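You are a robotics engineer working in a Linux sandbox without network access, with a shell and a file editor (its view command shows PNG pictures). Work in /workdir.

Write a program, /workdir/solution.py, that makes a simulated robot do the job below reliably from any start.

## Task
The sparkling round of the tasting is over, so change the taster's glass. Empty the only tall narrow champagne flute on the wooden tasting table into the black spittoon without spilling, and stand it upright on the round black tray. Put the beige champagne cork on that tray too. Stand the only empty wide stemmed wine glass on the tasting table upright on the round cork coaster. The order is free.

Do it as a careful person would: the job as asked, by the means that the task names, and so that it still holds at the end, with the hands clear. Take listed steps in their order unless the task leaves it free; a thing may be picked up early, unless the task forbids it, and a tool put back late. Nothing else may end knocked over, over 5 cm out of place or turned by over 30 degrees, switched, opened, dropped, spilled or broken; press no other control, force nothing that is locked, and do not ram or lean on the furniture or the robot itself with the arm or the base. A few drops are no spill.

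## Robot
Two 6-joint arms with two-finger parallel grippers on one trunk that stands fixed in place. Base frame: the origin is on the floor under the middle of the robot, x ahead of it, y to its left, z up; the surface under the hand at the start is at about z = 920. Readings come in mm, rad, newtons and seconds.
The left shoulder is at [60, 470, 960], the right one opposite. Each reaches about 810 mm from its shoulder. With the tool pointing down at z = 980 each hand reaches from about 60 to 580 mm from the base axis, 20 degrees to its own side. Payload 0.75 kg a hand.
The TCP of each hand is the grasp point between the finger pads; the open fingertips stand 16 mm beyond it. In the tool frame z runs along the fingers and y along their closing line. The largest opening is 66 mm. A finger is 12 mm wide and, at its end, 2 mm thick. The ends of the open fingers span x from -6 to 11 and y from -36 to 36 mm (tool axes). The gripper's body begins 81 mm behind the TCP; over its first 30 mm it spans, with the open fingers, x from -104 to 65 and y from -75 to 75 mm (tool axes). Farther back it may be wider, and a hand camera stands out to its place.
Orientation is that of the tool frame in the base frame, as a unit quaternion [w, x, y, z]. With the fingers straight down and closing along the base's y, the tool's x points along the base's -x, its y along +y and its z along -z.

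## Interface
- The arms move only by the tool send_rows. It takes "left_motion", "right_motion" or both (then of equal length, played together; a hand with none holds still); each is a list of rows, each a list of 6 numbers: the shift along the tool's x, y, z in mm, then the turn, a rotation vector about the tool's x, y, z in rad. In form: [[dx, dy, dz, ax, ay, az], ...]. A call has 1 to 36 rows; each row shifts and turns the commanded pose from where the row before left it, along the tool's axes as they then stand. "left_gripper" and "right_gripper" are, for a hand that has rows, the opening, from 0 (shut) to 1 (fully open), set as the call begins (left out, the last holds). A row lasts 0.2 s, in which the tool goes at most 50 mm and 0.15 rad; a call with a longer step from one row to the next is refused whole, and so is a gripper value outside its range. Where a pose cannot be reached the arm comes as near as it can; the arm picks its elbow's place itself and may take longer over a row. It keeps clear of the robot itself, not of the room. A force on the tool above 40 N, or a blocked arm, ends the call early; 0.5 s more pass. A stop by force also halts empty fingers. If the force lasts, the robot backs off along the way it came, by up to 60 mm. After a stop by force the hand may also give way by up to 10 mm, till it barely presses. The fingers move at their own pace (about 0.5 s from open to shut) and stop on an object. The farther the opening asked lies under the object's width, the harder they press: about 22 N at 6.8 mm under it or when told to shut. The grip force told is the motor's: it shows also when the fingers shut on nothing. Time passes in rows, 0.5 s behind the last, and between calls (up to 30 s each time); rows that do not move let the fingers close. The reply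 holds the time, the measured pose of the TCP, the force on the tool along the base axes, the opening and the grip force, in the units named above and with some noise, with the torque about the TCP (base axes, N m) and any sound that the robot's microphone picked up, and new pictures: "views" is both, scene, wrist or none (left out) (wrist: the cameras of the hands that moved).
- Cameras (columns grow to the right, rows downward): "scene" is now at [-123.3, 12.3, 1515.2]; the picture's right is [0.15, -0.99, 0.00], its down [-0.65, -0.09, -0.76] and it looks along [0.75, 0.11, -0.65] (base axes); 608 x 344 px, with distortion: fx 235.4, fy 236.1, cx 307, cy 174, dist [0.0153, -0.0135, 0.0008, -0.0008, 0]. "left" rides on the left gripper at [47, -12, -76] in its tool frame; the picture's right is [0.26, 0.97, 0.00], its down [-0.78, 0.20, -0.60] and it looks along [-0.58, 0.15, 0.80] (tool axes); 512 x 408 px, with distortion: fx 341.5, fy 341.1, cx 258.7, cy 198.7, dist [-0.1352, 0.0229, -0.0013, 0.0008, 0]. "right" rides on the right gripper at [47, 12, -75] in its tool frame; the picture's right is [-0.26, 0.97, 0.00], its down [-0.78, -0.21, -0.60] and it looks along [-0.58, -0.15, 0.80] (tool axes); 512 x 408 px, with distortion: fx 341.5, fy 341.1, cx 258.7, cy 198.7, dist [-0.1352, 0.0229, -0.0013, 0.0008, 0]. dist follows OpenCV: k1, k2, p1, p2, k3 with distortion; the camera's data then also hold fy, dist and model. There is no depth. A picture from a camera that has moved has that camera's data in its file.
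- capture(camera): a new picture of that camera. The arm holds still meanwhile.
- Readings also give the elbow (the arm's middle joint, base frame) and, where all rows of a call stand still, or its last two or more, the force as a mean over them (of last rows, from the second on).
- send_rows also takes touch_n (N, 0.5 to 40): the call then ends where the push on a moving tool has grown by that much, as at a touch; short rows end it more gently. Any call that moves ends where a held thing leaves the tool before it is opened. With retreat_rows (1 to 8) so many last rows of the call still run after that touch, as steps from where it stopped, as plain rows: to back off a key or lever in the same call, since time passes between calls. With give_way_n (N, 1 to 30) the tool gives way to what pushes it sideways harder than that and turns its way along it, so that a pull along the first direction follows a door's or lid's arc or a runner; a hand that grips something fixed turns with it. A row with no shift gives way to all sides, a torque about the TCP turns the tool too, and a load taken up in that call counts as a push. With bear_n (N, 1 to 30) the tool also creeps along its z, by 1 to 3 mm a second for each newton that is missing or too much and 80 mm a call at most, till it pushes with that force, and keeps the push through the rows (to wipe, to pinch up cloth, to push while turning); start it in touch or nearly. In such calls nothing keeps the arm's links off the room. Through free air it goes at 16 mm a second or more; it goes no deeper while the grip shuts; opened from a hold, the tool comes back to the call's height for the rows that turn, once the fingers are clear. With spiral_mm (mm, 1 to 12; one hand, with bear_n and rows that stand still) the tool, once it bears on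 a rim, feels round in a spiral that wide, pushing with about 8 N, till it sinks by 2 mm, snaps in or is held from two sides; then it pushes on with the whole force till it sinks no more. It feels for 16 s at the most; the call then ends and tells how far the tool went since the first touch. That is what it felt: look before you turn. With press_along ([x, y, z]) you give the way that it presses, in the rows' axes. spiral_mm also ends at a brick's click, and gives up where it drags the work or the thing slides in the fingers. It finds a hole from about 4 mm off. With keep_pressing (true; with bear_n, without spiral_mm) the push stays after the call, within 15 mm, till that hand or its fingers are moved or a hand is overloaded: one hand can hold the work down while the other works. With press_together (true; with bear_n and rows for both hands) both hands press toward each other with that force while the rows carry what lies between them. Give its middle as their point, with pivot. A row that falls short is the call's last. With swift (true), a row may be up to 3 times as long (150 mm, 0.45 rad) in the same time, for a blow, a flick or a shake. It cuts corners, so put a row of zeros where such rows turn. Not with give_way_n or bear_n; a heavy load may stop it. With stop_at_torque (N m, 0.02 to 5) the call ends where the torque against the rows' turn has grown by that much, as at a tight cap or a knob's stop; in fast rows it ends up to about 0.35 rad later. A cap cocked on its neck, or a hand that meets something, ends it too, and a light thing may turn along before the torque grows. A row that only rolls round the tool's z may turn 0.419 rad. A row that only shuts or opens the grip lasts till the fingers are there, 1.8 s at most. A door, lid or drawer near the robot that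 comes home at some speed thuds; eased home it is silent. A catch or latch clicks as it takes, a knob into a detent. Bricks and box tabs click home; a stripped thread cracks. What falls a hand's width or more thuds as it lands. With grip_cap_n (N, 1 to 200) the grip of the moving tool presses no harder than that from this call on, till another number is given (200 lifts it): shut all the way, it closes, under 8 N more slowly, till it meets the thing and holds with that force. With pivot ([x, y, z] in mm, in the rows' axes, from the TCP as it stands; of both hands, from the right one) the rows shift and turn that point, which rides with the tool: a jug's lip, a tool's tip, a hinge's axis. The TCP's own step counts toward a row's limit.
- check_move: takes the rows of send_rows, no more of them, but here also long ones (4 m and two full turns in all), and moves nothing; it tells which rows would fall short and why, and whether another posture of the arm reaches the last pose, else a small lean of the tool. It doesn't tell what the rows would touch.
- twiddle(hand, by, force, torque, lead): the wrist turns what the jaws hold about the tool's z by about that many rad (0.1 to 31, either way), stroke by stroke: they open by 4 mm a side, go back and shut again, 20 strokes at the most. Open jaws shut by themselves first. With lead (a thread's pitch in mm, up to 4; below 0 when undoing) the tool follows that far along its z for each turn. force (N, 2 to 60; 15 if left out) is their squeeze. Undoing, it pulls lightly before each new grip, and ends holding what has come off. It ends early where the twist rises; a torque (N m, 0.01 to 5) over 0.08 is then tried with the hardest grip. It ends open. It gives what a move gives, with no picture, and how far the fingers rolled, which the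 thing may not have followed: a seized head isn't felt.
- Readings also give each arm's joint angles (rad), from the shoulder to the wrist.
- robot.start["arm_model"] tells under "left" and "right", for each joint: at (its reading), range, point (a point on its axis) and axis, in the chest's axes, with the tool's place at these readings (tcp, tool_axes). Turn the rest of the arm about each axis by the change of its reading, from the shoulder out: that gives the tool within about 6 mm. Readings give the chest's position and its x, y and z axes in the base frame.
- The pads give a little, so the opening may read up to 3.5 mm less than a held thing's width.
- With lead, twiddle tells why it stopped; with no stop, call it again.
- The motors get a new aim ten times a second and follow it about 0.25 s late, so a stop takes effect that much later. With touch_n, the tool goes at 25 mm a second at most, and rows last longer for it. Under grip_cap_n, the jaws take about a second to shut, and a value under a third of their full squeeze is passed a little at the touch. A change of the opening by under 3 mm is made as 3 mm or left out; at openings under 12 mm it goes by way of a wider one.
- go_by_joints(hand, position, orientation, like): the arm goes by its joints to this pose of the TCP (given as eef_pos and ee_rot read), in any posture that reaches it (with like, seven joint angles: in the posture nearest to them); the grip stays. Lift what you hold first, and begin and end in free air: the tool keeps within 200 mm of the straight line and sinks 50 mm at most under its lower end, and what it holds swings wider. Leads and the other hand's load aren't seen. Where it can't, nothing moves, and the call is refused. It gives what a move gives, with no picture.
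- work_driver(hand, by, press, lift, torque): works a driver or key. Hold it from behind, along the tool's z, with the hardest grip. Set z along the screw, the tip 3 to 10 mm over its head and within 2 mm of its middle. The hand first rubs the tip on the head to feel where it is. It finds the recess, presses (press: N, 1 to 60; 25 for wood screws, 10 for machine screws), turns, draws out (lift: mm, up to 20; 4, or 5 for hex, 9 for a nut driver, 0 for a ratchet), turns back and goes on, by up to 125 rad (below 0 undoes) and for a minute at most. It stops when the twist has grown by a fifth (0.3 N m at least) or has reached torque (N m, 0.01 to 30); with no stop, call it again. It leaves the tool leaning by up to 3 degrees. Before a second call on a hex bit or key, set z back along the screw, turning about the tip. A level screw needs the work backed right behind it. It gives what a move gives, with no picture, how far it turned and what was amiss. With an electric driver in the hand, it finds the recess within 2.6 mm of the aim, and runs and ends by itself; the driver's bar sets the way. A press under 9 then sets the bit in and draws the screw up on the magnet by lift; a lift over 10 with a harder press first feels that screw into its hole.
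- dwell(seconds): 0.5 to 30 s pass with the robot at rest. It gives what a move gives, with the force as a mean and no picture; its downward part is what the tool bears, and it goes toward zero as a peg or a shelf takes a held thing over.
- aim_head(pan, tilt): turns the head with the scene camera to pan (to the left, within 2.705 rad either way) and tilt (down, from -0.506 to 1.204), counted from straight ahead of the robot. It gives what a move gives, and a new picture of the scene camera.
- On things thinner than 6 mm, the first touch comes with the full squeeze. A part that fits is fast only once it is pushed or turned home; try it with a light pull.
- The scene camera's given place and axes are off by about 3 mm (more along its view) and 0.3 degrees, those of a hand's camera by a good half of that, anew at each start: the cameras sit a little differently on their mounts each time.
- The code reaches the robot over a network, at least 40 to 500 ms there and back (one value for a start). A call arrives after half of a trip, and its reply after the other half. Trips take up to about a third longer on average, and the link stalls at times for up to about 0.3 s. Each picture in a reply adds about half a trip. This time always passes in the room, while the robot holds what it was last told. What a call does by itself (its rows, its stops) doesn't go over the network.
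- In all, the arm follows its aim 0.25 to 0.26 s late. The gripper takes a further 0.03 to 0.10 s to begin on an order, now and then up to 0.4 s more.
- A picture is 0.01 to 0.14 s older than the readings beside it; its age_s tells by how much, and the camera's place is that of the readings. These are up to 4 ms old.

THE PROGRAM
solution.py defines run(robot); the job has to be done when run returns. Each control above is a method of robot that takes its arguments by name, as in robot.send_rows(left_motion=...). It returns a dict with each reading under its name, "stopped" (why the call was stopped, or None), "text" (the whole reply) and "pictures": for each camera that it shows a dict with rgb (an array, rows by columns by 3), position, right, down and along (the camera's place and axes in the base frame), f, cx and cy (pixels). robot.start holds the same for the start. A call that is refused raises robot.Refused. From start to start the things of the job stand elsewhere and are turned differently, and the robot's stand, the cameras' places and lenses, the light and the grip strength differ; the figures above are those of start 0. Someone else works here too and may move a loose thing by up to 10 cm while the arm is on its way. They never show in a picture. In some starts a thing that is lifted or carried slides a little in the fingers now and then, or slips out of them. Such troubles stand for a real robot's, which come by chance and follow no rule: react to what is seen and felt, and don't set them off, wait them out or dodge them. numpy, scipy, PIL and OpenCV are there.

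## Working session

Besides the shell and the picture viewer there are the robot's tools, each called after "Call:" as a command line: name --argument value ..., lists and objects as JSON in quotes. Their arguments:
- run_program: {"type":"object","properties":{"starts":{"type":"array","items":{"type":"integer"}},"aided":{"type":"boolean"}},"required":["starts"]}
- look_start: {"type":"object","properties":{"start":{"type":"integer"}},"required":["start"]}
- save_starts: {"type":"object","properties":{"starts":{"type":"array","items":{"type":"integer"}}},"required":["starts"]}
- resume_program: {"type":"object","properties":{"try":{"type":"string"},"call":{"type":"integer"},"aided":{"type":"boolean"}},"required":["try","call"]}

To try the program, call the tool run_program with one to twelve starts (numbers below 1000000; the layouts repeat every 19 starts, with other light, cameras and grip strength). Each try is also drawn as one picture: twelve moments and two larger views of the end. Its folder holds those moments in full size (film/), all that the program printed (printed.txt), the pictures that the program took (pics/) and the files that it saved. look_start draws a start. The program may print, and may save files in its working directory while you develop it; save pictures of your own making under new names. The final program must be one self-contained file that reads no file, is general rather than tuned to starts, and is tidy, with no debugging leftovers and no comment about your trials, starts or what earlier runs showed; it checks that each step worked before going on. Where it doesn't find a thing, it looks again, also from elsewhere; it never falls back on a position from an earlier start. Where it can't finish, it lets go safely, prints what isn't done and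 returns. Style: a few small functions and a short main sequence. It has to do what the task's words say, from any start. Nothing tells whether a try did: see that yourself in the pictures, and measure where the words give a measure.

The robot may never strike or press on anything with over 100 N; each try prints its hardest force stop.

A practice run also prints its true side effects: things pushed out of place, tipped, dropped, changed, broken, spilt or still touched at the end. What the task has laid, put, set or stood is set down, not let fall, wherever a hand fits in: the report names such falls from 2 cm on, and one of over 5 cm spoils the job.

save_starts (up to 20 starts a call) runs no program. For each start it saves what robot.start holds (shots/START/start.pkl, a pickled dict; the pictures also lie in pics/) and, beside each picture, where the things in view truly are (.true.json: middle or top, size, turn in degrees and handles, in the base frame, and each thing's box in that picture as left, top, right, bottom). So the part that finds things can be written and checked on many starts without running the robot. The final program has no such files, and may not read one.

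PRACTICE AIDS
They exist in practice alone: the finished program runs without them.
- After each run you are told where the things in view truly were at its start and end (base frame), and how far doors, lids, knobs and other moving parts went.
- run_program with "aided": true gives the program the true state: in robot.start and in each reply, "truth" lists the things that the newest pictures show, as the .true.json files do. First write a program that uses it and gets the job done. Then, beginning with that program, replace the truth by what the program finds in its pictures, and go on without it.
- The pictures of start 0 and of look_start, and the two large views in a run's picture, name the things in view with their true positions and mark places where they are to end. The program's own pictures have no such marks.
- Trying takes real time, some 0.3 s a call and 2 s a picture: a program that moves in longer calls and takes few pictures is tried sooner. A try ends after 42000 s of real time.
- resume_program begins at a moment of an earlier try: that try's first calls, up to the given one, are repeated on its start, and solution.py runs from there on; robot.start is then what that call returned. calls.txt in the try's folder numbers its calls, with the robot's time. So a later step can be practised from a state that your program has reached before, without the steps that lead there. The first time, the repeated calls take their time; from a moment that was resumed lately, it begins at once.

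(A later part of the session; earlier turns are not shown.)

```bash
cd /workdir; cat src/a_head.py src/b_arm.py src/c_plan.py
```

```text
"""Changes the taster's glass: empties the flute into the spittoon, puts flute and cork on the
tray, and stands the empty wine glass on the coaster. Units are mm and rad, in the base frame."""
from collections import Counter, namedtuple
from contextlib import suppress
from dataclasses import dataclass
from functools import cached_property
from itertools import islice, product

import cv2
import numpy as np
from scipy.spatial.transform import Rotation

X, Y, Z = 0, 1, 2
TABLE = 920.0
rad = np.radians

# Outlines of the things, all of them round: (height above the foot, radius).
SHAPE = {name: np.array(points, float) for name, points in {
    "glass": [(0, 37.5), (2, 37.5), (5, 14), (12, 5), (25, 3.8), (75, 3.8), (86, 5.2), (92, 12.5), (98, 22),
              (104, 27.5), (110, 32.8), (120, 38), (130, 40.8), (145, 43.1), (160, 42.9), (175, 41.1),
              (190, 38.8), (212, 33.3)],
    "flute": [(0, 34), (2, 34), (5, 13), (12, 5), (25, 3.3), (70, 3.5), (76, 4.5), (82, 7.5), (88, 12),
              (100, 18.3), (110, 21.7), (120, 24), (132, 26), (148, 27), (170, 27.3), (190, 26.4), (217, 24.3)],
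    "cork": [(0, 13.5), (28, 11.5), (30, 16), (43, 16), (48, 11)],
    "spittoon": [(0, 54), (20, 63), (55, 69), (90, 62), (122, 47), (145, 53), (167, 68)],
    "tray": [(0, 135), (24, 145)],
    "coaster": [(0, 50), (6, 50)],
    "jar": [(0, 27), (48, 27), (54, 23), (67, 23)],
}.items()}
TOPPLED = {"toppled glass": "glass", "toppled flute": "flute"}
SHAPE.update({name: SHAPE[name.split()[-1]] for name in ["full flute", "fallen cork", *TOPPLED]})
FLOOR = {"tray": 4.0, "coaster": 6.0}

# How each thing is taken (grip height, tool pitches, sign of the wrist's bend) and where it goes.
Job = namedtuple("Job", "height pitches branches target")
JOBS = {"full flute": Job(128, (2, 10, 20), (1, -1), "tray"),
        "flute": Job(128, (2, 10, 20), (1, -1), "tray"),
        "toppled flute": Job(128, (2, 10, 20), (1,), "tray"),
        "glass": Job(42, (23,), (1, -1), "coaster"),
        "toppled glass": Job(67, (12,), (1,), "coaster"),
        "cork": Job(36, (50, 65, 80), (1,), "tray"),
        "fallen cork": Job(21, (85, 70), (1,), "tray")}


class Trouble(Exception):
    """A step did not work."""


# ---------------------------------------------------------------- poses (stacks of 4 x 4 matrices)

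def turn(axis, angle):
    pose = np.zeros(np.shape(angle) + (4, 4)) + np.eye(4)
    i, j = (axis + 1) % 3, (axis + 2) % 3
    pose[..., i, i] = pose[..., j, j] = np.cos(angle)
    pose[..., j, i], pose[..., i, j] = np.sin(angle), -np.sin(angle)
    return pose


def shift(x=0.0, y=0.0, z=0.0):
    vector = np.stack(np.broadcast_arrays(x, y, z), -1)
    pose = np.zeros(vector.shape[:-1] + (4, 4)) + np.eye(4)
    pose[..., :3, 3] = vector
    return pose


def gripped(ahead, aside, height, pitch, roll):
    """A thing's pose in the frame of a tool that grips it at a height while pointing down by pitch."""
    return turn(Y, -pitch - np.pi / 2) @ turn(X, roll) @ shift(ahead, aside, -height)


def place_points(poses, points):
    return points @ np.swapaxes(poses[..., :3, :3], -1, -2) + poses[..., None, :3, 3]


def apart(a, b):
    return np.linalg.norm((a - b)[..., :2], axis=-1)


def step_between(a, b):
    """Shift and rotation vector that lead from pose a to pose b, in the axes of a."""
    step = np.linalg.inv(a) @ b
    return step[..., :3, 3], Rotation.from_matrix(step[..., :3, :3]).as_rotvec()


def line(*stops):
    """Closely spaced poses on straight lines through the given ones."""
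    poses = [stops[0][None]]
    for a, b in zip(stops, stops[1:]):
        move, spin = step_between(a, b)
        share = np.linspace(0, 1, 2 + int(max(np.linalg.norm(move) / 20, np.linalg.norm(spin) / 0.1)))[1:]
        steps = shift(*np.outer(move, share))
        steps[:, :3, :3] = Rotation.from_rotvec(np.outer(share, spin)).as_matrix()
        poses.append(a @ steps)
    return np.concatenate(poses)


# ---------------------------------------------------------------- the arms

UPPER_ARM, FOREARM, HAND = 305.9, 300.0, 200.0
JOINTS = [0, 1, 3, 4, 5, 6]
JOINT_SIGN = np.array([-1, 1, 1, -1, 1, -1])
JOINT_ZERO = np.array([0, 0.196 - np.pi / 2, -0.196, 0, 0, 0])
FRICTION = np.array([2, 15, 6, 1.5, 2.5, 2]) * 1e-3
PARKED = {1: rad([0, -106, 77, 0, 75, 0]), -1: rad([0, -106, 77, 0, -25, 0])}


class Arm:
    """One arm. Its poses and joint angles are true ones: the readings plus calibrated offsets."""

    def __init__(self, robot, name):
        self.robot, self.name = robot, name
        self.side = 1 if name == "left" else -1
        self.shoulder = np.array([60.0, 470.0 * self.side, 960.0])
        self.mirror = np.array([self.side, 1, 1, self.side, 1, self.side])
        self.limits = np.array(robot.start["arm_model"][name]["range"])[JOINTS].T + JOINT_ZERO
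        self.offset, self.sag, self.trend = np.zeros((3, 6))
        self.read(robot.start)
        self.aim = self.fk(self.reading)

    def read(self, reply):
        self.reading = np.array(reply[self.name + "_joint angles"])[JOINTS] * JOINT_SIGN * self.mirror + JOINT_ZERO
        self.width = reply[self.name + "_width"]

    @property
    def joints(self):
        return self.reading + self.offset

    @property
    def pose(self):
        return self.fk(self.joints)

    @property
    def branch(self):
        return 1 if self.reading[4] > 0 else -1

    @property
    def holds(self):
        return 2 < self.width < 62

    def links(self, q):
        """Frames of the upper arm, the forearm and the tool."""
        q = np.moveaxis(q, -1, 0)
        upper = shift(*self.shoulder) @ turn(Z, q[0]) @ turn(Y, q[1])
        fore = upper @ shift(UPPER_ARM) @ turn(Y, q[2])
        wrist = fore @ shift(FOREARM) @ turn(X, q[3]) @ turn(Y, q[4]) @ turn(X, q[5])
        return upper, fore, wrist @ shift(HAND) @ turn(Y, np.pi / 2)

    def fk(self, q):
        return self.links(q)[2]

    def wrist(self, poses):
        return poses[..., :3, 3] - HAND * poses[..., :3, 2] - self.shoulder

    def ik(self, poses, branch):
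        """Joint angles for the poses; the elbow comes out straight where they are too far away."""
        x, y, z = np.moveaxis(self.wrist(poses), -1, 0)
        cosine = (x * x + y * y + z * z - UPPER_ARM ** 2 - FOREARM ** 2) / (2 * UPPER_ARM * FOREARM)
        waist, elbow = np.arctan2(y, x), np.arccos(cosine.clip(-1, 1))
        shoulder = -np.arctan2(z, np.hypot(x, y)) - np.arctan2(FOREARM * np.sin(elbow),
                                                               UPPER_ARM + FOREARM * np.cos(elbow))
        rest = turn(Y, -shoulder - elbow) @ turn(Z, -waist) @ poses @ turn(Y, -np.pi / 2)
        return np.stack([waist, shoulder, elbow,
                         np.arctan2(branch * rest[..., 1, 0], -branch * rest[..., 2, 0]),
                         branch * np.arccos(rest[..., 0, 0].clip(-1, 1)),
                         np.arctan2(branch * rest[..., 0, 1], branch * rest[..., 0, 2])], -1)

    def within_reach(self, poses):
        """The poses, drawn level toward the shoulder where they are too far from it."""
        wrist = self.wrist(poses)
        allowed = np.sqrt((590.0 ** 2 - wrist[..., 2] ** 2).clip(1))
        pull = np.minimum(allowed / np.hypot(wrist[..., 0], wrist[..., 1]) - 1, 0)
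        return shift(pull * wrist[..., 0], pull * wrist[..., 1]) @ poses

    def halt(self, reason):
        self.aim, self.sag, self.trend = self.fk(self.reading), np.zeros(6), np.zeros(6)
        raise Trouble(f"the {self.name} arm stopped: {reason}")

    def note(self, reply):
        self.read(reply)
        if reply["stopped"]:
            self.halt(reply["stopped"])
        return reply

    def send(self, rows, **options):
        return self.note(self.robot.send_rows(**{self.name + "_motion": rows}, **options))

    def drive(self, path, pace):
        """Goes along a path of joint angles, gently at both ends, leading each joint by its friction."""
        travel = np.linalg.norm(np.diff(self.fk(path)[:, :3, 3], axis=0), axis=1)
        ticks = np.cumsum(np.r_[0, np.maximum(travel / 30, np.abs(np.diff(path, axis=0)).max(1) / 0.09)])
        count = np.arange(1, int(ticks[-1] / pace) + 4)
        progress = np.cumsum(np.minimum(np.minimum(count, count[::-1]), 3))
        timed = np.column_stack([np.interp(ticks[-1] * progress / progress[-1], ticks, q) for q in path.T])
        rows = []
        for before, q in zip(np.vstack([path[0], timed]), timed):
            self.trend = np.clip(self.trend + (q - before) / 0.002, -1, 1)
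            aim = self.fk(q - self.offset + self.sag + FRICTION * self.trend)
            move, spin = step_between(self.aim, aim)
            parts = 1 + int(max(np.linalg.norm(move) / 49, np.linalg.norm(spin) / 0.147))
            rows += [[*Rotation.from_rotvec(-spin * i / parts).apply(move / parts), *spin / parts]
                     for i in range(parts)]
            self.aim = aim
        for first in range(0, len(rows), 36):
            self.send(np.array(rows[first:first + 36]).tolist())

    def follow(self, path, pace=1.0):
        """Drives from here along a path, and learns from the miss at its end how the joints sag."""
        self.drive(np.vstack([self.joints, path]), pace)
        if np.abs(path[-1] - self.joints).max() > 0.3:
            self.halt("it is not in the posture asked for")
        self.sag = np.clip(self.sag + path[-1] - self.joints, -0.08, 0.08)

    def retreat(self, poses, pace):
        """Goes back along a sequence of poses, from the nearest one to the first."""
        path = self.ik(poses, self.branch)
        self.follow(path[np.linalg.norm(path - self.joints, axis=1).argmin()::-1], pace)

    def swing(self, joints):
        self.follow(np.linspace(self.joints, joints, 30)[1:])

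    def jump(self, joints):
        """Lets the robot itself go to a posture, which it can do through a straight wrist too."""
        aim, like = self.fk(joints), np.insert((joints - JOINT_ZERO) * JOINT_SIGN * self.mirror, 2, 0)
        orientation = np.roll(Rotation.from_matrix(aim[:3, :3]).as_quat(), 1)
        self.note(self.robot.go_by_joints(hand=self.name, position=aim[:3, 3].tolist(),
                                          orientation=orientation.tolist(), like=like.tolist()))
        self.aim = aim

    def park(self, branch):
        """Goes to the resting posture high over the table, with the wrist bent to the given side."""
        if self.branch != branch:
            self.swing(PARKED[self.branch])
            with suppress(self.robot.Refused):
                self.jump(PARKED[branch])
        self.swing(PARKED[branch])

    def glide(self, goal, pace=1.0, tolerance=np.inf):
        """Goes straight to a pose and corrects until the tool is within tolerance of it."""
        for _ in range(4):
            self.follow(self.ik(line(self.pose, goal)[1:], self.branch), pace)
            move, spin = step_between(self.pose, goal)
            if max(np.linalg.norm(move), np.linalg.norm(spin) * 120) < tolerance:
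                return

    def lower(self, goal, beyond):
        """Goes down step by step toward a pose, at most that far beyond it, until the hand is held up."""
        heights = [self.pose[2, 3] - goal[2, 3]]
        path = self.ik(shift(z=np.arange(heights[0], -beyond, -4)) @ goal, self.branch)
        for step in zip(path, path[1:]):
            self.drive(np.array(step), 0.4)
            heights.append(self.pose[2, 3] - goal[2, 3])
            steps = 2 if heights[-1] < 8 else 6
            if len(heights) > steps + 1 and heights[-1 - steps] - heights[-1] < 1.7 * steps:
                break
        self.follow([self.joints])

    def grip(self, opening):
        self.send([[0.0] * 6] * 4, **{self.name + "_gripper": opening})


# ---------------------------------------------------------------- planning

STAND_OFF, OVERHEAD, LIFT = 85.0, TABLE + 310, 90.0
POUR_TILTS = rad(np.arange(0, 121, 5))
HAND_BOXES = [((-6, 11), (33, 38), (-15, 16)), ((-15, 22), (33, 50), (-50, -40)),
              ((-25, 45), (0, 75), (-111, -81)), ((45, 65), (0, 30), (-111, -81)),
              ((-104, -50), (0, 24), (-130, -96)), ((-36, 36), (0, 42), (-235, -140))]


@dataclass
class Way:
    """A way to handle a thing: the arm, the sign of the wrist's bend, the side to which the hand is
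    turned out of the arm's plane (which keeps the wrist bent), and the thing's pose in the tool frame."""
    name: str
    arm: Arm
    branch: int
    side: int
    grip: np.ndarray


def box_points(box):
    points = np.array(list(product(*(np.linspace(a, b, 2 + (b - a) // 36) for a, b in box))))
    return np.unique(np.vstack([points, points * [1, -1, 1]]), axis=0)


def ring_points(rings, count):
    angles = np.linspace(0, 2 * np.pi, count, endpoint=False)
    return np.array([(r * np.cos(a), r * np.sin(a), z) for z, r in rings for a in angles])


HAND_POINTS = np.vstack([box_points(box) for box in HAND_BOXES])
FOREARM_POINTS = ring_points([(along, 36) for along in range(90, 331, 40)], 4)[:, ::-1]


def cylinders(name, place):
    """Upright hollow cylinders (x, y, inner radius, outer radius, top) round a thing. A place is a
    foot point, or several for the jars; that of a toppled thing is its whole pose."""
    (height, outer), inner = SHAPE[name].max(0), SHAPE[name][0, 1] - 3 if name == "tray" else -1
    if name in TOPPLED:
        place, height = place_points(place, np.outer(np.linspace(0, height, 6), [0, 0, 1])), outer
    return [(x, y, inner, outer, z + height) for x, y, z in np.reshape(place, (-1, 3))]


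def obstacles(world, without=()):
    """Cylinders round the things, and a wide one for the crowded back of the table behind them."""
    blocks = [(name, block) for name in world for block in cylinders(name, world[name])]
    back = max(x + outer for _, (x, _, _, outer, _) in blocks) + 40
    return [block for name, block in blocks if name not in without] + [(back + 9e3, 0, -1, 9e3, OVERHEAD)]


def risk(margin):
    return np.where(margin > 2, np.exp(-margin.clip(0) / 10), np.inf)


def joint_cost(arm, paths):
    """For paths of joint angles: how near they come to limits, a straight elbow or a straight wrist."""
    margins = [150 * (np.minimum(paths - arm.limits[0], arm.limits[1] - paths).min(-1) - 0.1),
               120 * (np.abs(paths[..., 4]) - 0.12), 100 * (paths[..., 2] - 0.15), 100 * (2.7 - paths[..., 2]),
               200 * (0.8 - np.abs(np.diff(paths, axis=-2)).max(-1))]
    return sum(risk(margin.min(-1)) for margin in margins)


def crowding(arm, path, blocks, load=np.zeros((0, 3))):
    """How near the forearm, the hand and its load come to the obstacles along one path."""
    _, fore, hand = arm.links(path)
    points = np.hstack([place_points(fore, FOREARM_POINTS), place_points(hand, np.vstack([HAND_POINTS, load]))])
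    x, y, z = points.reshape(-1, 3).T
    total = 0.0
    for cx, cy, inner, outer, top in blocks:
        near = (z < top + 60) & (np.abs(x - cx) < outer + 60) & (np.abs(y - cy) < outer + 60)
        if near.any():
            radius = np.hypot(x[near] - cx, y[near] - cy)
            aside = np.maximum(radius - outer, inner - radius).clip(0)
            total += risk(np.hypot(aside, (z[near] - top).clip(0)).min())
    return total


def ranked(way, options, hazard):
    """The possible ones among equally long sequences of poses, as (cost, poses), cheapest first."""
    paths = way.arm.ik(options, way.branch)
    costs = joint_cost(way.arm, paths)
    best = np.inf
    for i in np.argsort(costs):
        costs[i] = costs[i] + hazard(paths[i]) if costs[i] < best + 0.3 else np.inf
        best = min(best, costs[i])
    return [(costs[i], options[i]) for i in np.argsort(costs) if costs[i] < np.inf]


def headings(way, point):
    reach = point[:2] - way.arm.shoulder[:2]
    return np.arctan2(reach[1], reach[0]) + way.side * rad(np.arange(0, 91, 6))


def approach(way, grasps):
    """For each grasp: down from overhead to a stand-off (the seventh pose), then along the fingers."""
    arm, inward = way.arm, grasps[:, None] @ shift(z=np.linspace(-STAND_OFF, 0, 4))
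    rise = (OVERHEAD - inward[:, :1, 2, 3]) * np.linspace(1, 0, 7)[:-1]
    column = arm.ik(arm.within_reach(shift(z=rise) @ inward[:, :1]), way.branch)
    column[..., 4] = column[..., 4].clip(*arm.limits[:, 4] + [0.3, -0.3])
    return np.hstack([arm.fk(column), inward])


def approach_hazard(arm, world, name):
    others, everything = obstacles(world, [name, "coaster"]), obstacles(world, ["coaster"])
    return lambda path: crowding(arm, path[:7], everything) + crowding(arm, path[7:], others)


def holding(point, heading, grip):
    """The tool's pose for which the thing in it stands upright at the point."""
    return shift(*point) @ turn(Z, heading) @ np.linalg.inv(grip)


def load_points(name, grip):
    shape = SHAPE[name]
    heights = np.linspace(0, shape[-1, 0], 9)
    return place_points(grip, ring_points(zip(heights, np.interp(heights, *shape.T)), 10))


def pick_options(way, world):
    place = world[way.name]
    if way.name in TOPPLED:
        grasps = place @ turn(Z, rad(np.arange(-30, 31, 6))) @ np.linalg.inv(way.grip)
    else:
        grasps = holding(place, headings(way, place), way.grip)
    return ranked(way, approach(way, grasps), approach_hazard(way.arm, world, way.name))


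def aloft(way):
    """The pose high over the table in which a toppled thing is held upright again."""
    return holding(way.arm.shoulder + (380, 0, 200), way.side * rad(45), way.grip)


def pour_options(way, world):
    """Sequences that tilt the flute sideways about its lip, the lip over the spittoon's mouth."""
    (length, lip), spittoon = SHAPE["flute"][-1], world["spittoon"]
    tilts = np.degrees(POUR_TILTS)
    short = np.interp(tilts, [0, 20, 40, 90, 120], [115, 60, 18, 12, 4])
    above = np.interp(tilts, [0, 20, 40, 50, 60, 75, 90, 120], [138, 130, 106, 84, 65, 42, 24, 22])
    options = [shift(*spittoon) @ turn(Z, heading) @ shift(-10, -lean * short, SHAPE["spittoon"][-1, 0] + above)
               @ turn(X, -lean * POUR_TILTS) @ shift(0, -lean * lip, -length) @ np.linalg.inv(way.grip)
               for lean in (1, -1) for heading in headings(way, spittoon)]
    others, load = obstacles(world, [way.name, "spittoon"]), load_points(way.name, way.grip)
    return ranked(way, np.array(options), lambda path: crowding(way.arm, path[::2], others, load)
                  + crowding(way.arm, path, cylinders("spittoon", spittoon)))


def moved(world, name, spot):
    """The world after a thing has been stood on a spot."""
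    return {**{other: world[other] for other in world.keys() - {name}}, TOPPLED.get(name, name): spot}


def target_spots(world, target):
    spots = ring_points([(0, 0)], 1)
    if target == "tray":
        spots = np.vstack([spots, ring_points([(0, 40)], 6), ring_points([(0, 75)], 12)])
    return spots + world[target] + [0, 0, FLOOR[target]]


def place_options(way, world, spots):
    """Approach sequences, to be run backward after setting the thing down on one of the spots."""
    others, load = obstacles(world, [way.name, "coaster"]), load_points(way.name, way.grip)
    found = []
    for spot in spots:
        leaving = approach_hazard(way.arm, moved(world, way.name, spot), TOPPLED.get(way.name, way.name))
        found += ranked(way, approach(way, holding(spot, headings(way, spot), way.grip)),
                        lambda path: leaving(path) + crowding(way.arm, path[-1:], others, load))[:3]
    return sorted(found, key=lambda option: option[0])


def carry_route(way, world, start, goal):
    """(cost, legs of joint angles) for taking the thing upright between two tool poses: up, across, down."""
    arm, others = way.arm, obstacles(world, [way.name])
    load = np.vstack([load_points(way.name, way.grip @ shift(z=-slide)) for slide in (0, 40)])
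    sideways = np.cross(goal[:3, 3] - start[:3, 3], [0, 0, 1]) / max(np.linalg.norm((goal - start)[:2, 3]), 1)
    best = (np.inf, None)
    for height, bow in product((LIFT, 125, 170, 255), (0, 70, -70, 140, -140)):
        cost = height / 1500 + abs(bow) / 2000
        if cost > best[0]:
            continue
        up, over = (shift(z=max(TABLE + height - (pose @ way.grip)[2, 3], 0)) @ pose for pose in (start, goal))
        across = line(up, over)
        across = shift(*np.outer(bow * sideways, np.sin(np.linspace(0, np.pi, len(across))))) @ across
        legs = [arm.ik(arm.within_reach(leg), way.branch) for leg in (line(start, up), across, line(over, goal))]
        legs[-1][-1] = arm.ik(goal, way.branch)
        cost += joint_cost(arm, np.vstack(legs))
        if cost < best[0]:
            best = min(best, (cost + crowding(arm, np.vstack(legs), others, load), legs), key=lambda route: route[0])
    return best


def best_carry(way, world, start, options, entry):
    """(cost, legs, poses) of the option that is best together with the route to its entry pose."""
    best = (np.inf, None, None)
    for cost, poses in options[:6]:
        if cost + 0.15 < best[0]:
            extra, legs = carry_route(way, world, start, entry(poses))
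            best = min(best, (cost + extra, legs, poses), key=lambda choice: choice[0])
    return best


def plan_pour(way, world, start):
    return best_carry(way, world, start, pour_options(way, world), lambda poses: poses[0])


def plan_place(way, world, start):
    options = place_options(way, world, target_spots(world, JOBS[way.name].target))
    return best_carry(way, world, start, options, lambda poses: shift(z=LIFT) @ poses[-1])


def plan_return(way, world, start):
    options = place_options(way, world, [world[way.name]])
    return best_carry(way, world, start, options, lambda poses: shift(z=LIFT) @ poses[-1])


def plan_job(arms, world, name):
    """(cost, way, where the thing ends) of the best way to do one job."""
    job, best = JOBS[name], (np.inf, None, None)
    if job.target not in world or (name == "full flute" and "spittoon" not in world):
        return best
    for arm, branch, side, pitch in product(arms, job.branches, (1, -1), job.pitches):
        way = Way(name, arm, branch, side, gripped(2, 0, job.height, rad(pitch), 0))
        cost, poses = (pick_options(way, world) + [(np.inf, None)])[0]
        if cost < best[0]:
            start = aloft(way) if name in TOPPLED else shift(z=LIFT) @ poses[-1]
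        for stage in [plan_pour] * (name == "full flute") + [plan_place]:
            if cost < best[0]:
                extra, _, poses = stage(way, world, start)
                cost, start = cost + extra, poses[0] if extra < np.inf else None
        if cost < best[0]:
            best = (cost, way, (poses[-1] @ way.grip)[:3, 3])
    return best


def plan_next(arms, world, names):
    """(cost, way) for the first job of the order in which the things stand least in each other's way."""
    best = (20.0 * len(names), None)
    for name in names:
        cost, way, spot = plan_job(arms, world, name)
        if cost < best[0]:
            cost += plan_next(arms, moved(world, name, spot), [other for other in names if other != name])[0]
        if cost < best[0] - 0.05:
            best = (cost, way)
    return best
```

```bash
cd /workdir; cat src/d_view.py src/e_find.py
```

```text
# ---------------------------------------------------------------- pictures and calibration

UNSEEN = -999

# Postures (degrees, for the left arm) in which the hand's camera sees the room ahead or the table.
FACING_ROOM = [(-60, -120, 95, 90, 90, 45), (-60, -120, 95, 75, 30, -160), (-10, -120, 95, 0, 55, 0),
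               (40, -120, 95, -90, 30, -135), (40, -120, 95, -90, 90, -15)]
FACING_TABLE = np.array([(10, -125, 95, 0, 48, 160), (-15, -125, 95, 0, 48, 160), (-42, -120, 92, 0, 45, 160),
                         (-30, -120, 92, 0, 65, 160), (5, -120, 92, 0, 68, 160)])
FACING_TABLE_NEARER = FACING_TABLE + (-12, 13, -10, 0, 4, 0)


class View:
    """A picture with its camera; a hand's camera is placed by that arm's calibration."""

    def __init__(self, picture, arm=None, hiding=()):
        self.rgb, self.arm = np.asarray(picture["rgb"], np.uint8), arm
        self.lens = np.array([[picture["f"], 0, picture["cx"]], [0, picture["fy"], picture["cy"]], [0, 0, 1]])
        self.distortion = np.array(picture["dist"], float)
        self.mount = np.eye(4)
        self.mount[:3] = np.transpose([picture[key] for key in ("right", "down", "along", "position")])
        self.clear = np.ones(self.rgb.shape[:2], np.uint8)
        if arm:
            self.reading = arm.reading
            self.mount = np.linalg.inv(arm.fk(arm.reading)) @ self.mount
            self.clear[self.fingers(arm.width)] = 0
        for points in hiding:
            pixels = self.project(points)
            if (pixels[:, 0] != UNSEEN).any():
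                cv2.fillConvexPoly(self.clear, cv2.convexHull(pixels[pixels[:, 0] != UNSEEN].astype(np.int32)), 0)
        self.clear = cv2.erode(self.clear, np.ones((7, 7)))

    @property
    def pose(self):
        return self.arm.fk(self.reading + self.arm.offset) @ self.mount if self.arm else self.mount

    def project(self, points):
        """Pixels of the points; UNSEEN for those that lie behind the camera or far to its side."""
        pose = self.pose
        x, y, z = np.moveaxis((points - pose[:3, 3]) @ pose[:3, :3], -1, 0)
        x, y = x / z.clip(1), y / z.clip(1)
        (k1, k2, p1, p2, _), rr = self.distortion, x * x + y * y
        scale = 1 + k1 * rr + k2 * rr * rr + 2 * (p1 * y + p2 * x)
        pixels = np.stack([x * scale + p2 * rr, y * scale + p1 * rr], -1) * np.diag(self.lens)[:2] + self.lens[:2, 2]
        return np.where((rr < 3)[..., None], pixels, UNSEEN)

    def rays(self, pixels):
        """Unit rays through the pixels, in the camera's axes."""
        flat = cv2.undistortPoints(np.array(pixels, float).reshape(-1, 1, 2), self.lens, self.distortion)[:, 0]
        return unit(np.c_[flat, np.ones(len(flat))]).reshape(np.shape(pixels)[:-1] + (3,))

    def fingers(self, width):
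        """Mask of the pixels that show the camera's own hand."""
        rays = self.rays(np.dstack(np.indices(self.clear.shape)[::-1])) @ self.mount[:3, :3].T
        mask = np.zeros(self.clear.shape, bool)
        for x in (22, 12, 8, 4, 0, -6):
            _, y, z = np.moveaxis(self.mount[:3, 3] + rays * (x - self.mount[0, 3]) / rays[..., :1].clip(max=-1e-3), -1, 0)
            mask |= (z < (18 if x < 20 else -25)) & (np.abs(y) > width / 2 - 1) & (np.abs(y) < width / 2 + 22 - z)
        return mask

    def sample(self, image, pixels):
        flat = np.resize(pixels.astype(np.float32), (pixels.size // 2000 + 1, 1000, 2))
        values = cv2.remap(image, flat, None, cv2.INTER_LINEAR).reshape((-1,) + image.shape[2:])
        return values[:pixels.size // 2].reshape(pixels.shape[:-1] + image.shape[2:])

    @cached_property
    def colours(self):
        """Per pixel log brightness, warmth and greenness."""
        r, g, b = np.log(cv2.GaussianBlur(self.rgb.astype(np.float32), (0, 0), 0.7) + 9).transpose(2, 0, 1)
        return np.dstack([(r + g + b) / 3, r - b, g - (r + b) / 2])

    def edge_field(self, weights):
        """Per pixel the cosine and sine of twice the edge's direction, weak edges fading to zero,
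        and how well a line that isn't there would match the edges round it by chance."""
        image = self.colours * np.float32(weights)
        gx, gy = cv2.Scharr(image, -1, 1, 0), cv2.Scharr(image, -1, 0, 1)
        xx, yy, xy = (cv2.GaussianBlur(part.sum(2), (0, 0), 1.0) for part in (gx * gx, gy * gy, gx * gy))
        field = np.dstack([yy - xx, -2 * xy]) / (xx + yy + 1)[..., None]
        return np.dstack([field, 0.04 + 0.33 * cv2.GaussianBlur(np.linalg.norm(field, axis=2) ** 3, (0, 0), 4)])

    @cached_property
    def edges(self):
        """Clear glass shows by faint edges in brightness alone, solid things by edges in colour too."""
        return {"clear": self.edge_field((3.2, 0, 0)), "solid": self.edge_field((1.3, 3.8, 2.5))}

    @cached_property
    def tones(self):
        """The colours as against the table's; None if too little of the table is seen."""
        pixels = self.project(grid((450, 0, TABLE), (180, 450, 0), 10))
        table = self.sample(self.colours, pixels)[self.sample(self.clear, pixels) > 0]
        return self.colours - np.median(table, 0) if len(table) > 100 else None

    def straight_edges(self):
        """Straight edges as pairs of unit rays to their ends, in the camera's axes, and their lengths."""
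        grey = (255 * (cv2.cvtColor(self.rgb, cv2.COLOR_RGB2GRAY) / 255) ** 0.6).astype(np.uint8)
        found = cv2.createLineSegmentDetector().detect(cv2.undistort(grey, self.lens, self.distortion))[0]
        ends = np.zeros((1, 2, 2)) if found is None else found.reshape(-1, 2, 2)
        lengths = np.linalg.norm(ends[:, 0] - ends[:, 1], axis=1)
        rays = unit(np.dstack([ends, np.ones((len(ends), 2))]) @ np.linalg.inv(self.lens).T)
        keep = (lengths > 18) & (self.sample(self.clear, self.project(place_points(self.pose, 99 * rays.sum(1)))) > 0)
        return rays[keep], lengths[keep]


def grid(centre, spans, step):
    axes = [c + np.arange(-(span // step), span // step + 1) * step for c, span in zip(centre, spans)]
    return np.stack(np.meshgrid(*axes, indexing="ij"), -1).reshape(-1, len(axes))


def unit(vectors):
    return vectors / np.linalg.norm(vectors, axis=-1, keepdims=True)


def hand_view(arm, hiding=()):
    return View(arm.send([[0.0] * 6], views="wrist")["pictures"][arm.name], arm, hiding)


def views_from(arm, postures, hiding=()):
    """Pictures by the hand's camera from these postures; the arm ends parked."""
    views = []
    for posture in postures:
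        arm.swing(rad(posture) * arm.mirror)
        views.append(hand_view(arm, hiding))
    arm.park(1)
    return views


def facing(arm, point):
    """The posture in which the hand's camera sees a point of the table between the fingers."""
    x, y, _ = point - arm.shoulder
    return np.clip(np.degrees(np.arctan2(y * arm.side, x)) + 12, -48, 30), -125, 95, 0, 46, 160


def bulk(arm):
    """Points round the forearm and round the hand, which hide what lies behind them."""
    _, fore, hand = arm.links(arm.joints)
    return [place_points(fore, FOREARM_POINTS), place_points(hand, HAND_POINTS)]


def scene_view(robot, hiding):
    return View(robot.aim_head(pan=0.1, tilt=0.7)["pictures"]["scene"], hiding=hiding)


def calibrate(arm, views):
    """Finds the joint offsets for which the edges in the arm's pictures run along the room's axes."""
    edges = [(view, *view.straight_edges()) for view in views]
    prior = np.diag(rad([1, 0.4, 0.4, 3, 3, 3]) ** -2.0)
    for slack in np.geomspace(0.06, 0.004, 24):
        normal, gradient = prior.copy(), prior @ arm.offset
        for view, rays, lengths in edges:
            rays = rays @ view.pose[:3, :3].T
            planes = unit(np.cross(rays[:, 0], rays[:, 1]))
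            gain = 1 / np.sqrt(1 - unit(rays.sum(1)) ** 2).clip(0.25)
            axis = np.abs(planes * gain).argmin(1)
            gain = np.choose(axis, gain.T)
            miss, slope = np.choose(axis, planes.T) * gain, np.cross(planes, np.eye(3)[axis]) * gain[:, None]
            noise = np.hypot(slack, 0.35 / lengths)
            weight = 1 / (noise + miss ** 2 / (4 * noise)) ** 2
            evidence = slope.T @ (slope * weight[:, None])
            discount = np.linalg.inv(np.eye(3) + evidence * rad(0.35) ** 2)
            q = view.reading + arm.offset
            axes = step_between(arm.fk(q), arm.fk(q + 1e-4 * np.eye(6)))[1] @ arm.fk(q)[:3, :3].T / 1e-4
            normal += axes @ discount @ evidence @ axes.T
            gradient += axes @ discount @ slope.T @ (weight * miss)
        arm.offset = arm.offset - np.linalg.solve(normal, gradient)


# ---------------------------------------------------------------- finding the things

def lying(height, tilt, length, step):
    """Poses, in all headings, of a thing that lies on its side with its middle at that height."""
    return shift(z=height) @ turn(Z, rad(np.arange(0, 360, step))) @ turn(Y, rad(tilt)) @ shift(z=-length / 2)


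# What a thing shows: heights of its side outline and of its round edges, points (height, radius)
# of its body, and the bounds of the body's brightness, warmth and greenness against the table.
Look = namedtuple("Look", "shape edges sides rings body low high stances", defaults=[np.eye(4)[None]])
SEEN_THROUGH = [(3, 18), (3, 27)], (-0.35, -0.5, -0.12), (0.8, 0.2, 0.12)
LYING_BOWL = [(160, 20)], (-0.1, -0.5, -0.12), (0.7, 0.05, 0.12)
CORK = "cork", "solid", np.r_[3:27:5, 32:44:4], (0, 44), [(12, 4), (36, 7)], (0.5, -0.45, 0.04), (9, 0.7, 0.3)
FLUTE = "flute", "clear", np.r_[25:70:15, 82:215:6], (1, 217)
LOOKS = {
    "tray": Look("tray", "solid", np.r_[:0], (24,), [(4, 50), (4, 105)], (0.15, -0.75, -0.12), (1, -0.18, 0.03)),
    "coaster": Look("coaster", "solid", np.r_[:0], (4,), [(6, 15), (6, 40)], (0.6, -0.65, -0.03), (9, 0.4, 0.25)),
    "spittoon": Look("spittoon", "solid", np.r_[5:165:10], (167,), [(40, 40), (80, 40), (150, 35)],
                     (-9, -9, -0.13), (1, -0.18, 0.03)),
    "full flute": Look(*FLUTE, [(105, 8), (122, 12)], (0.7, -1, -0.25), (9, 0.1, 0.25)),
    "flute": Look(*FLUTE, *SEEN_THROUGH),
    "toppled flute": Look("flute", "clear", np.r_[84:215:8], (), *LYING_BOWL, lying(29.8, 92.3, 217, 4)),
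    "glass": Look("glass", "clear", np.r_[20:80:15, 92:210:6], (1, 212), *SEEN_THROUGH),
    "toppled glass": Look("glass", "clear", np.r_[92:210:8], (), *LYING_BOWL, lying(41.5, 87.8, 212, 4)),
    "cork": Look(*CORK),
    "fallen cork": Look(*CORK, lying(15, 85, 48, 20)),
    "jar": Look("jar", "solid", np.r_[5:50:5], (67,), [(67, 6), (67, 14)], (0.4, -0.3, 0.05), (9, 1.2, 0.5)),
}
CLEARLY = {"tray": 0.5, "coaster": 0.5, "spittoon": 0.4, "full flute": 0.3, "flute": 0.22, "glass": 0.17,
           "cork": 0.2, "fallen cork": 0.26, "toppled flute": 0.7, "toppled glass": 0.7, "jar": 0.25}
SEARCHES = [["tray"], ["coaster"], ["spittoon"], ["full flute"], ["glass", "toppled glass"],
            ["flute", "toppled flute"], ["cork", "fallen cork"]]
HELD_FLUTE = LOOKS["flute"]._replace(sides=np.r_[70:215:2.5], rings=(217,))


def outline(look, poses, eye):
    """Points of a thing's outline as seen from the eye, and points a little farther along it."""
    profile = SHAPE[look.shape].T
    x, y, z = np.einsum("nji,nj->in", poses[:, :3, :3], eye - poses[:, :3, 3])[..., None]
    around = np.linspace(0, 2 * np.pi, 24, endpoint=False)
    for nudge in (-0.5, 0.5):
        heights = look.sides + 3 * nudge
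        below, radii, above = (np.interp(heights + step, *profile) for step in (-5, 0, 5))
        slopes = (above - below) / 10 * (look.shape != "cork")
        grazing = np.arccos(((radii - slopes * (heights - z)) / np.hypot(x, y)).clip(-1, 1))
        rings = np.tile(around + nudge / 9, (len(poses), len(look.rings)))
        angles = np.arctan2(y, x) + np.hstack([grazing, -grazing, rings])
        heights = np.r_[heights, heights, np.repeat(look.rings, len(around))] + 0 * angles
        radii = np.interp(heights, *profile)
        yield place_points(poses, np.dstack([radii * np.cos(angles), radii * np.sin(angles), heights]))


def colour_match(view, look, poses):
    """The share of the thing's visible body that has its colour, and the share that is visible."""
    pixels = view.project(place_points(poses, ring_points(look.body, 6)))
    tones, seen = view.sample(view.tones, pixels), view.sample(view.clear, pixels)
    matches = ((tones > look.low) & (tones < look.high)).all(-1) * seen
    return matches.sum(1) / seen.sum(1).clip(3), seen.mean(1)


def evidence(view, look, poses, coloured=False):
    """For each pose: about 0.1 to 0.7 if the thing shows there, below 0 if not, 0 if the place is hidden.
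    Where there are no round edges to go by, the weaker of the two sides counts."""
    colour, seen = np.ones((2, len(poses)))
    if np.any(coloured) and view.tones is not None:
        colour, seen = np.where(coloured, colour_match(view, look, poses), 1)
    scores, likely = -0.1 * seen, np.flatnonzero(colour > 0.35)
    for part in (likely[first:first + 1000] for first in range(0, len(likely), 1000)):
        a, b = (view.project(points) for points in outline(look, poses[part], view.pose[:3, 3]))
        (u, v), middle = np.moveaxis(b - a, -1, 0), (a + b) / 2
        edges = view.sample(view.edges[look.edges], middle)
        along = (edges[..., 0] * (u * u - v * v) + edges[..., 1] * 2 * u * v) / (u * u + v * v + 1e-9)
        support = along.clip(0) ** 3 * (1.4 * colour[part, None]).clip(max=1)
        support = (support - edges[..., 2]) * view.sample(view.clear, middle)
        scores[part] = support.reshape(len(part), 1 if look.rings else 2, -1).mean(2).min(1)
    return scores


def best_fit(score, centre, spans, step):
    """(score, parameters) of the best fit near the given parameters, searched from coarse to fine."""
    points, free = grid(centre, spans, step), np.sign(spans)
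    while True:
        scores = score(points)
        leaders = points[np.argsort(-scores)[:40]]
        if step < 0.5:
            return scores.max(), leaders[0]
        step /= 2
        points = np.unique(np.vstack([grid(leader, free * step, step) for leader in leaders]), axis=0)


def locate(views, look, centre, spans, step=3.0, coloured=False):
    """(evidence, foot point) of the place near a point where the thing shows best in all the views."""
    def score(points):
        return np.max([sum(evidence(view, look, shift(*points.T) @ stance, coloured) for view in views)
                       for stance in look.stances], 0)
    return best_fit(score, centre, spans, step)


def supported(world, points):
    """The points, set down on the table, the tray or the coaster."""
    points = points * [1, 1, 0] + [0, 0, TABLE]
    for name in FLOOR.keys() & world.keys():
        points[apart(points, world[name]) < SHAPE[name][0, 1], 2] += FLOOR[name]
    return points


def evidence_map(views, name, world):
    """Places all over the table and the evidence for a thing there, none where another thing stands."""
    look, depth = LOOKS[name], 212 if name in JOBS else 280
    places = supported(world if name in JOBS else {}, grid((220 + depth, 0, 0), (depth, 600, 0), 4))
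    coloured = (places[:, 2] == TABLE) | (name not in ("flute", "glass"))
    scores = np.max([sum(cv2.dilate(evidence(view, look, shift(*places.T) @ stance, coloured)
                                    .reshape(depth // 2 + 1, -1), np.ones((5, 5))).ravel() for view in views)
                     for stance in look.stances], 0)
    scores[places[:, 2] == TABLE + FLOOR["coaster"]] -= 0.1  # the bare coaster's edge resembles a foot
    for other in world.keys() - {"jar", *TOPPLED, "coaster" if "glass" in name else None}:
        _, _, inner, outer, _ = cylinders(other, world[other])[0]
        distance, foot = apart(places, world[other]), SHAPE[name][0, 1] - 8
        scores[(distance > inner - foot) & (distance < outer + foot)] = -1
    return places, scores


def sightings(views, name, world, last=None):
    """(clearness, place) of the places where a thing shows, clearest first; its last place is favoured."""
    look, (places, scores) = LOOKS[name], evidence_map(views, name, world)
    if last is not None:
        scores[(apart(places, last) < 16) & (scores > 0.08)] += 0.2
    while scores.max() > CLEARLY[name]:
        place = places[scores.argmax()]
        point = locate(views, look, place, (9, 9, 0))[1]
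        poses = shift(*point) @ look.stances
        pose = poses[sum(evidence(view, look, poses) for view in views).argmax()]
        yield scores.max() / CLEARLY[name], pose if name in TOPPLED else point
        scores[apart(places, place) < 45] = 0


def unseen(world):
    return sorted({look.shape for look in LOOKS.values()} - {LOOKS[name].shape for name in world})


def recognise(views, known):
    """Where the things are, under the names of their states. Wine may look clear, so the flute counts
    as full until it is known to have been emptied. What plainly stands isn't sought lying down."""
    world, last = {}, {LOOKS[name].shape: known[name] for name in known.keys() - TOPPLED.keys()}
    for names in SEARCHES:
        found, shape = [(0, None, None)], LOOKS[names[0]].shape
        for name in names:
            if shape in unseen(world) and not (name in TOPPLED and found[-1][0] > 2):
                found += [(*sighting, name) for sighting in islice(sightings(views, name, world, last.get(shape)), 1)]
        _, place, name = max(found, key=lambda sighting: sighting[0])
        if name:
            world["full flute" if name == "flute" and name not in known else name] = place
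    return {**world, "jar": [point for _, point in sightings(views, "jar", world)]}


def survey(arms, known):
    """Looks over the table with all cameras, and again from elsewhere if a thing isn't found."""
    views = []
    for postures in (FACING_TABLE, FACING_TABLE_NEARER):
        views += [view for arm in arms for view in views_from(arm, postures)]
        views.append(scene_view(arms[0].robot, bulk(arms[0]) + bulk(arms[1])))
        world = recognise(views, known)
        if not unseen(world):
            break
    return world, views


def seen_by(arm, views, world):
    """The places as one arm's own camera tells them, which shares the errors of that arm's hand."""
    own, places = [view for view in views if view.arm is arm], {}
    for name in world.keys() - {"jar", *TOPPLED}:
        score, point = locate(own, LOOKS[name], world[name], (12, 12, 0))
        places[name] = point if score > CLEARLY[name] else world[name]
    return places
```

```bash
cd /workdir; cat src/f_jobs.py
```

```text
# ---------------------------------------------------------------- the steps of a job

def still_there(arms, way, world, name):
    """Looks with the head and the free hand whether a thing is at its place; if not, notes the new one."""
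    free, hiding = arms[way.arm is arms[0]], bulk(way.arm)
    if way.arm.holds:
        hiding.append(place_points(way.arm.pose, load_points(way.name, way.grip)))
    views = views_from(free, [facing(free, world[name])], hiding) + [scene_view(free.robot, hiding + bulk(free))]
    places, scores = evidence_map(views, name, {})
    distance = apart(places, world[name])
    elsewhere = scores * (distance > 28) * (distance < 140)
    if elsewhere.max() < max(0.15, 0.06 + 1.1 * scores[distance < 16].max(initial=0)):
        return True
    world[name] = locate(views, LOOKS[name], places[elsewhere.argmax()], (15, 15, 0))[1]
    return False


def withdraw(way, grasp):
    """Opens the hand, draws it back from a grasp and parks the arm."""
    way.arm.grip(1)
    way.arm.retreat(approach(way, grasp[None])[0], 0.6)
    way.arm.park(1)


def fetch(way, world):
    """Goes to the thing, corrects the grasp by two close looks on the way in, and grips."""
    arm, options, point, views = way.arm, pick_options(way, world), world.pop(way.name), []
    if not options:
        raise Trouble(f"there is no way to the {way.name}")
    poses, look = options[0][1], LOOKS[way.name]
    if way.name in TOPPLED:
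        pose, point = point, poses[-1, :3, 3] * [1, 1, 0] + [0, 0, TABLE]
        look = look._replace(stances=turn(Z, rad([-3, 0, 3])) @ shift(*-point) @ pose)
    path, grasp = arm.ik(poses[:7], way.branch), poses[-1]
    arm.park(way.branch)
    try:
        arm.swing(path[0])
        arm.follow(path)
        for distance, enough in ((STAND_OFF, 0.05), (45, 0.13)):
            arm.glide(grasp @ shift(z=-distance), 0.5, 2)
            views.append(hand_view(arm))
            score, seen = locate(views, look, point, (24, 24, 8), 2)
            if score < enough:
                raise Trouble(f"the {way.name} is not where it was seen")
            grasp = shift(*seen - point) @ poses[-1]
        arm.glide(grasp, 0.5, 1.5)
        arm.grip(0)
        if not arm.holds:
            raise Trouble(f"the fingers missed the {way.name}")
    except Trouble:
        withdraw(way, grasp)
        raise
    world[TOPPLED.get(way.name, way.name)] = seen


def check_hold(way):
    """Makes sure that the thing is in the hand. A flute is looked at; returns how far it has slid."""
    before, view = way.grip, hand_view(way.arm)
    if not way.arm.holds:
        raise Trouble(f"the {way.name} has slipped out of the fingers")
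    if "flute" in way.name:
        scale = np.array([1, 0.5, 1, rad(1), rad(0.5)])
        centre = (0, 0, JOBS[way.name].height + 36, -np.degrees(np.arcsin(before[2, 2])), 0)
        score, fit = best_fit(lambda fits: evidence(view, HELD_FLUTE, way.arm.pose @ gripped(*(fits * scale).T)),
                              centre, (6, 6, 48, 18, 3), 3.0)
        if score > 0.12:
            way.grip = gripped(*fit * scale * (1, 0, 1, 1, 0))
    return np.linalg.norm(way.grip[:3, 3] - before[:3, 3])


def lift(way):
    """Takes the thing up from the table; a toppled one is turned upright high over it."""
    if way.name in TOPPLED:
        way.name = TOPPLED[way.name]
        way.arm.retreat(approach(way, way.arm.pose[None])[0], 0.4)
        way.arm.park(1)
        way.arm.swing(way.arm.ik(aloft(way), 1))
    else:
        way.arm.glide(shift(z=LIFT) @ way.arm.pose, 0.4)
    if check_hold(way) > 25:
        raise Trouble(f"the {way.name} has slipped in the fingers")


def carry(arms, way, world, stage, target=None):
    """Takes the thing to where a stage begins, anew if it slides or the target moves; returns the stage's poses."""
    for _ in range(4):
        _, legs, poses = stage(way, world, way.arm.pose)
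        if legs is None:
            break
        course = poses @ way.grip
        for leg in legs:
            if np.ptp(leg, axis=0).max() > 0.02:
                way.arm.follow(leg, 0.6)
        if check_hold(way) < 15 and (target is None or still_there(arms, way, world, target)):
            return course @ np.linalg.inv(way.grip)
    raise Trouble(f"there is no way to take the {way.name} on")


def pour(way, poses):
    """Tilts the flute over the spittoon, lets it drain, and rights it again."""
    arm = way.arm
    path = arm.ik(poses, way.branch)
    try:
        arm.glide(poses[0], 0.5, 3)
        arm.follow(path[:9], 0.6)
        arm.glide(poses[8], 0.5, 2)
        arm.follow(path[9:], 0.3)
        arm.robot.dwell(seconds=2)
    finally:
        arm.retreat(poses, 0.7)


def set_down(way, world, goal):
    """Lowers the thing until it stands, lets go and leaves."""
    way.arm.glide(shift(z=52) @ goal, 0.4, 2)
    way.arm.lower(goal, 20)
    world[way.name] = (goal @ way.grip)[:3, 3]
    withdraw(way, way.arm.pose)


def put_back(arms, way, world):
    """Ends a job that went wrong: sets down what is still held, if possible where it came from."""
    goal = shift(z=TABLE - (way.arm.pose @ way.grip)[2, 3]) @ way.arm.pose
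    with suppress(Trouble):
        goal = carry(arms, way, world, plan_return)[-1] if way.arm.holds else goal
    if way.arm.holds:
        set_down(way, world, goal)
    else:
        del world[way.name]
        withdraw(way, way.arm.pose)


def do_job(arms, way, world):
    fetch(way, world)
    try:
        lift(way)
        if way.name == "full flute":
            pour(way, carry(arms, way, world, plan_pour, "spittoon"))
            way.name, world["flute"] = "flute", world.pop("full flute")
        set_down(way, world, carry(arms, way, world, plan_place, JOBS[way.name].target)[-1])
    except Trouble:
        put_back(arms, way, world)
        raise


def attempt(arms, way, world):
    """Tries a job; a trouble is passed on only if the arm could not get clear of the table after it."""
    try:
        do_job(arms, way, world)
    except Trouble as trouble:
        print("Trouble:", trouble)
        if np.abs(way.arm.joints - PARKED[1]).max() > 0.3:
            raise


def unfinished(world):
    """The things that are seen, but not on their targets or still full."""
    room = {"tray": 115, "coaster": 13}
    return [name for name, job in JOBS.items() if name in world and (
        name in ("full flute", *TOPPLED) or job.target not in world
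        or apart(world[name], world[job.target]) > room[job.target])]


def run(robot):
    arms, world, tries = [Arm(robot, name) for name in ("left", "right")], {}, Counter()
    try:
        for arm in arms:
            calibrate(arm, views_from(arm, FACING_ROOM))
        while True:
            world, views = survey(arms, world)
            _, way = plan_next(arms, world, [name for name in unfinished(world) if tries[name] < 4])
            if way is None:
                break
            tries[way.name] += 1
            world.update(seen_by(way.arm, views, world))
            attempt(arms, way, world)
    except (Trouble, robot.Refused) as trouble:
        print("Giving up:", trouble)
        for arm in arms:
            with suppress(Trouble):
                arm.grip(1)
    print("Not done:", unfinished(world) or "nothing", "- not found:", unseen(world) or "nothing")
```

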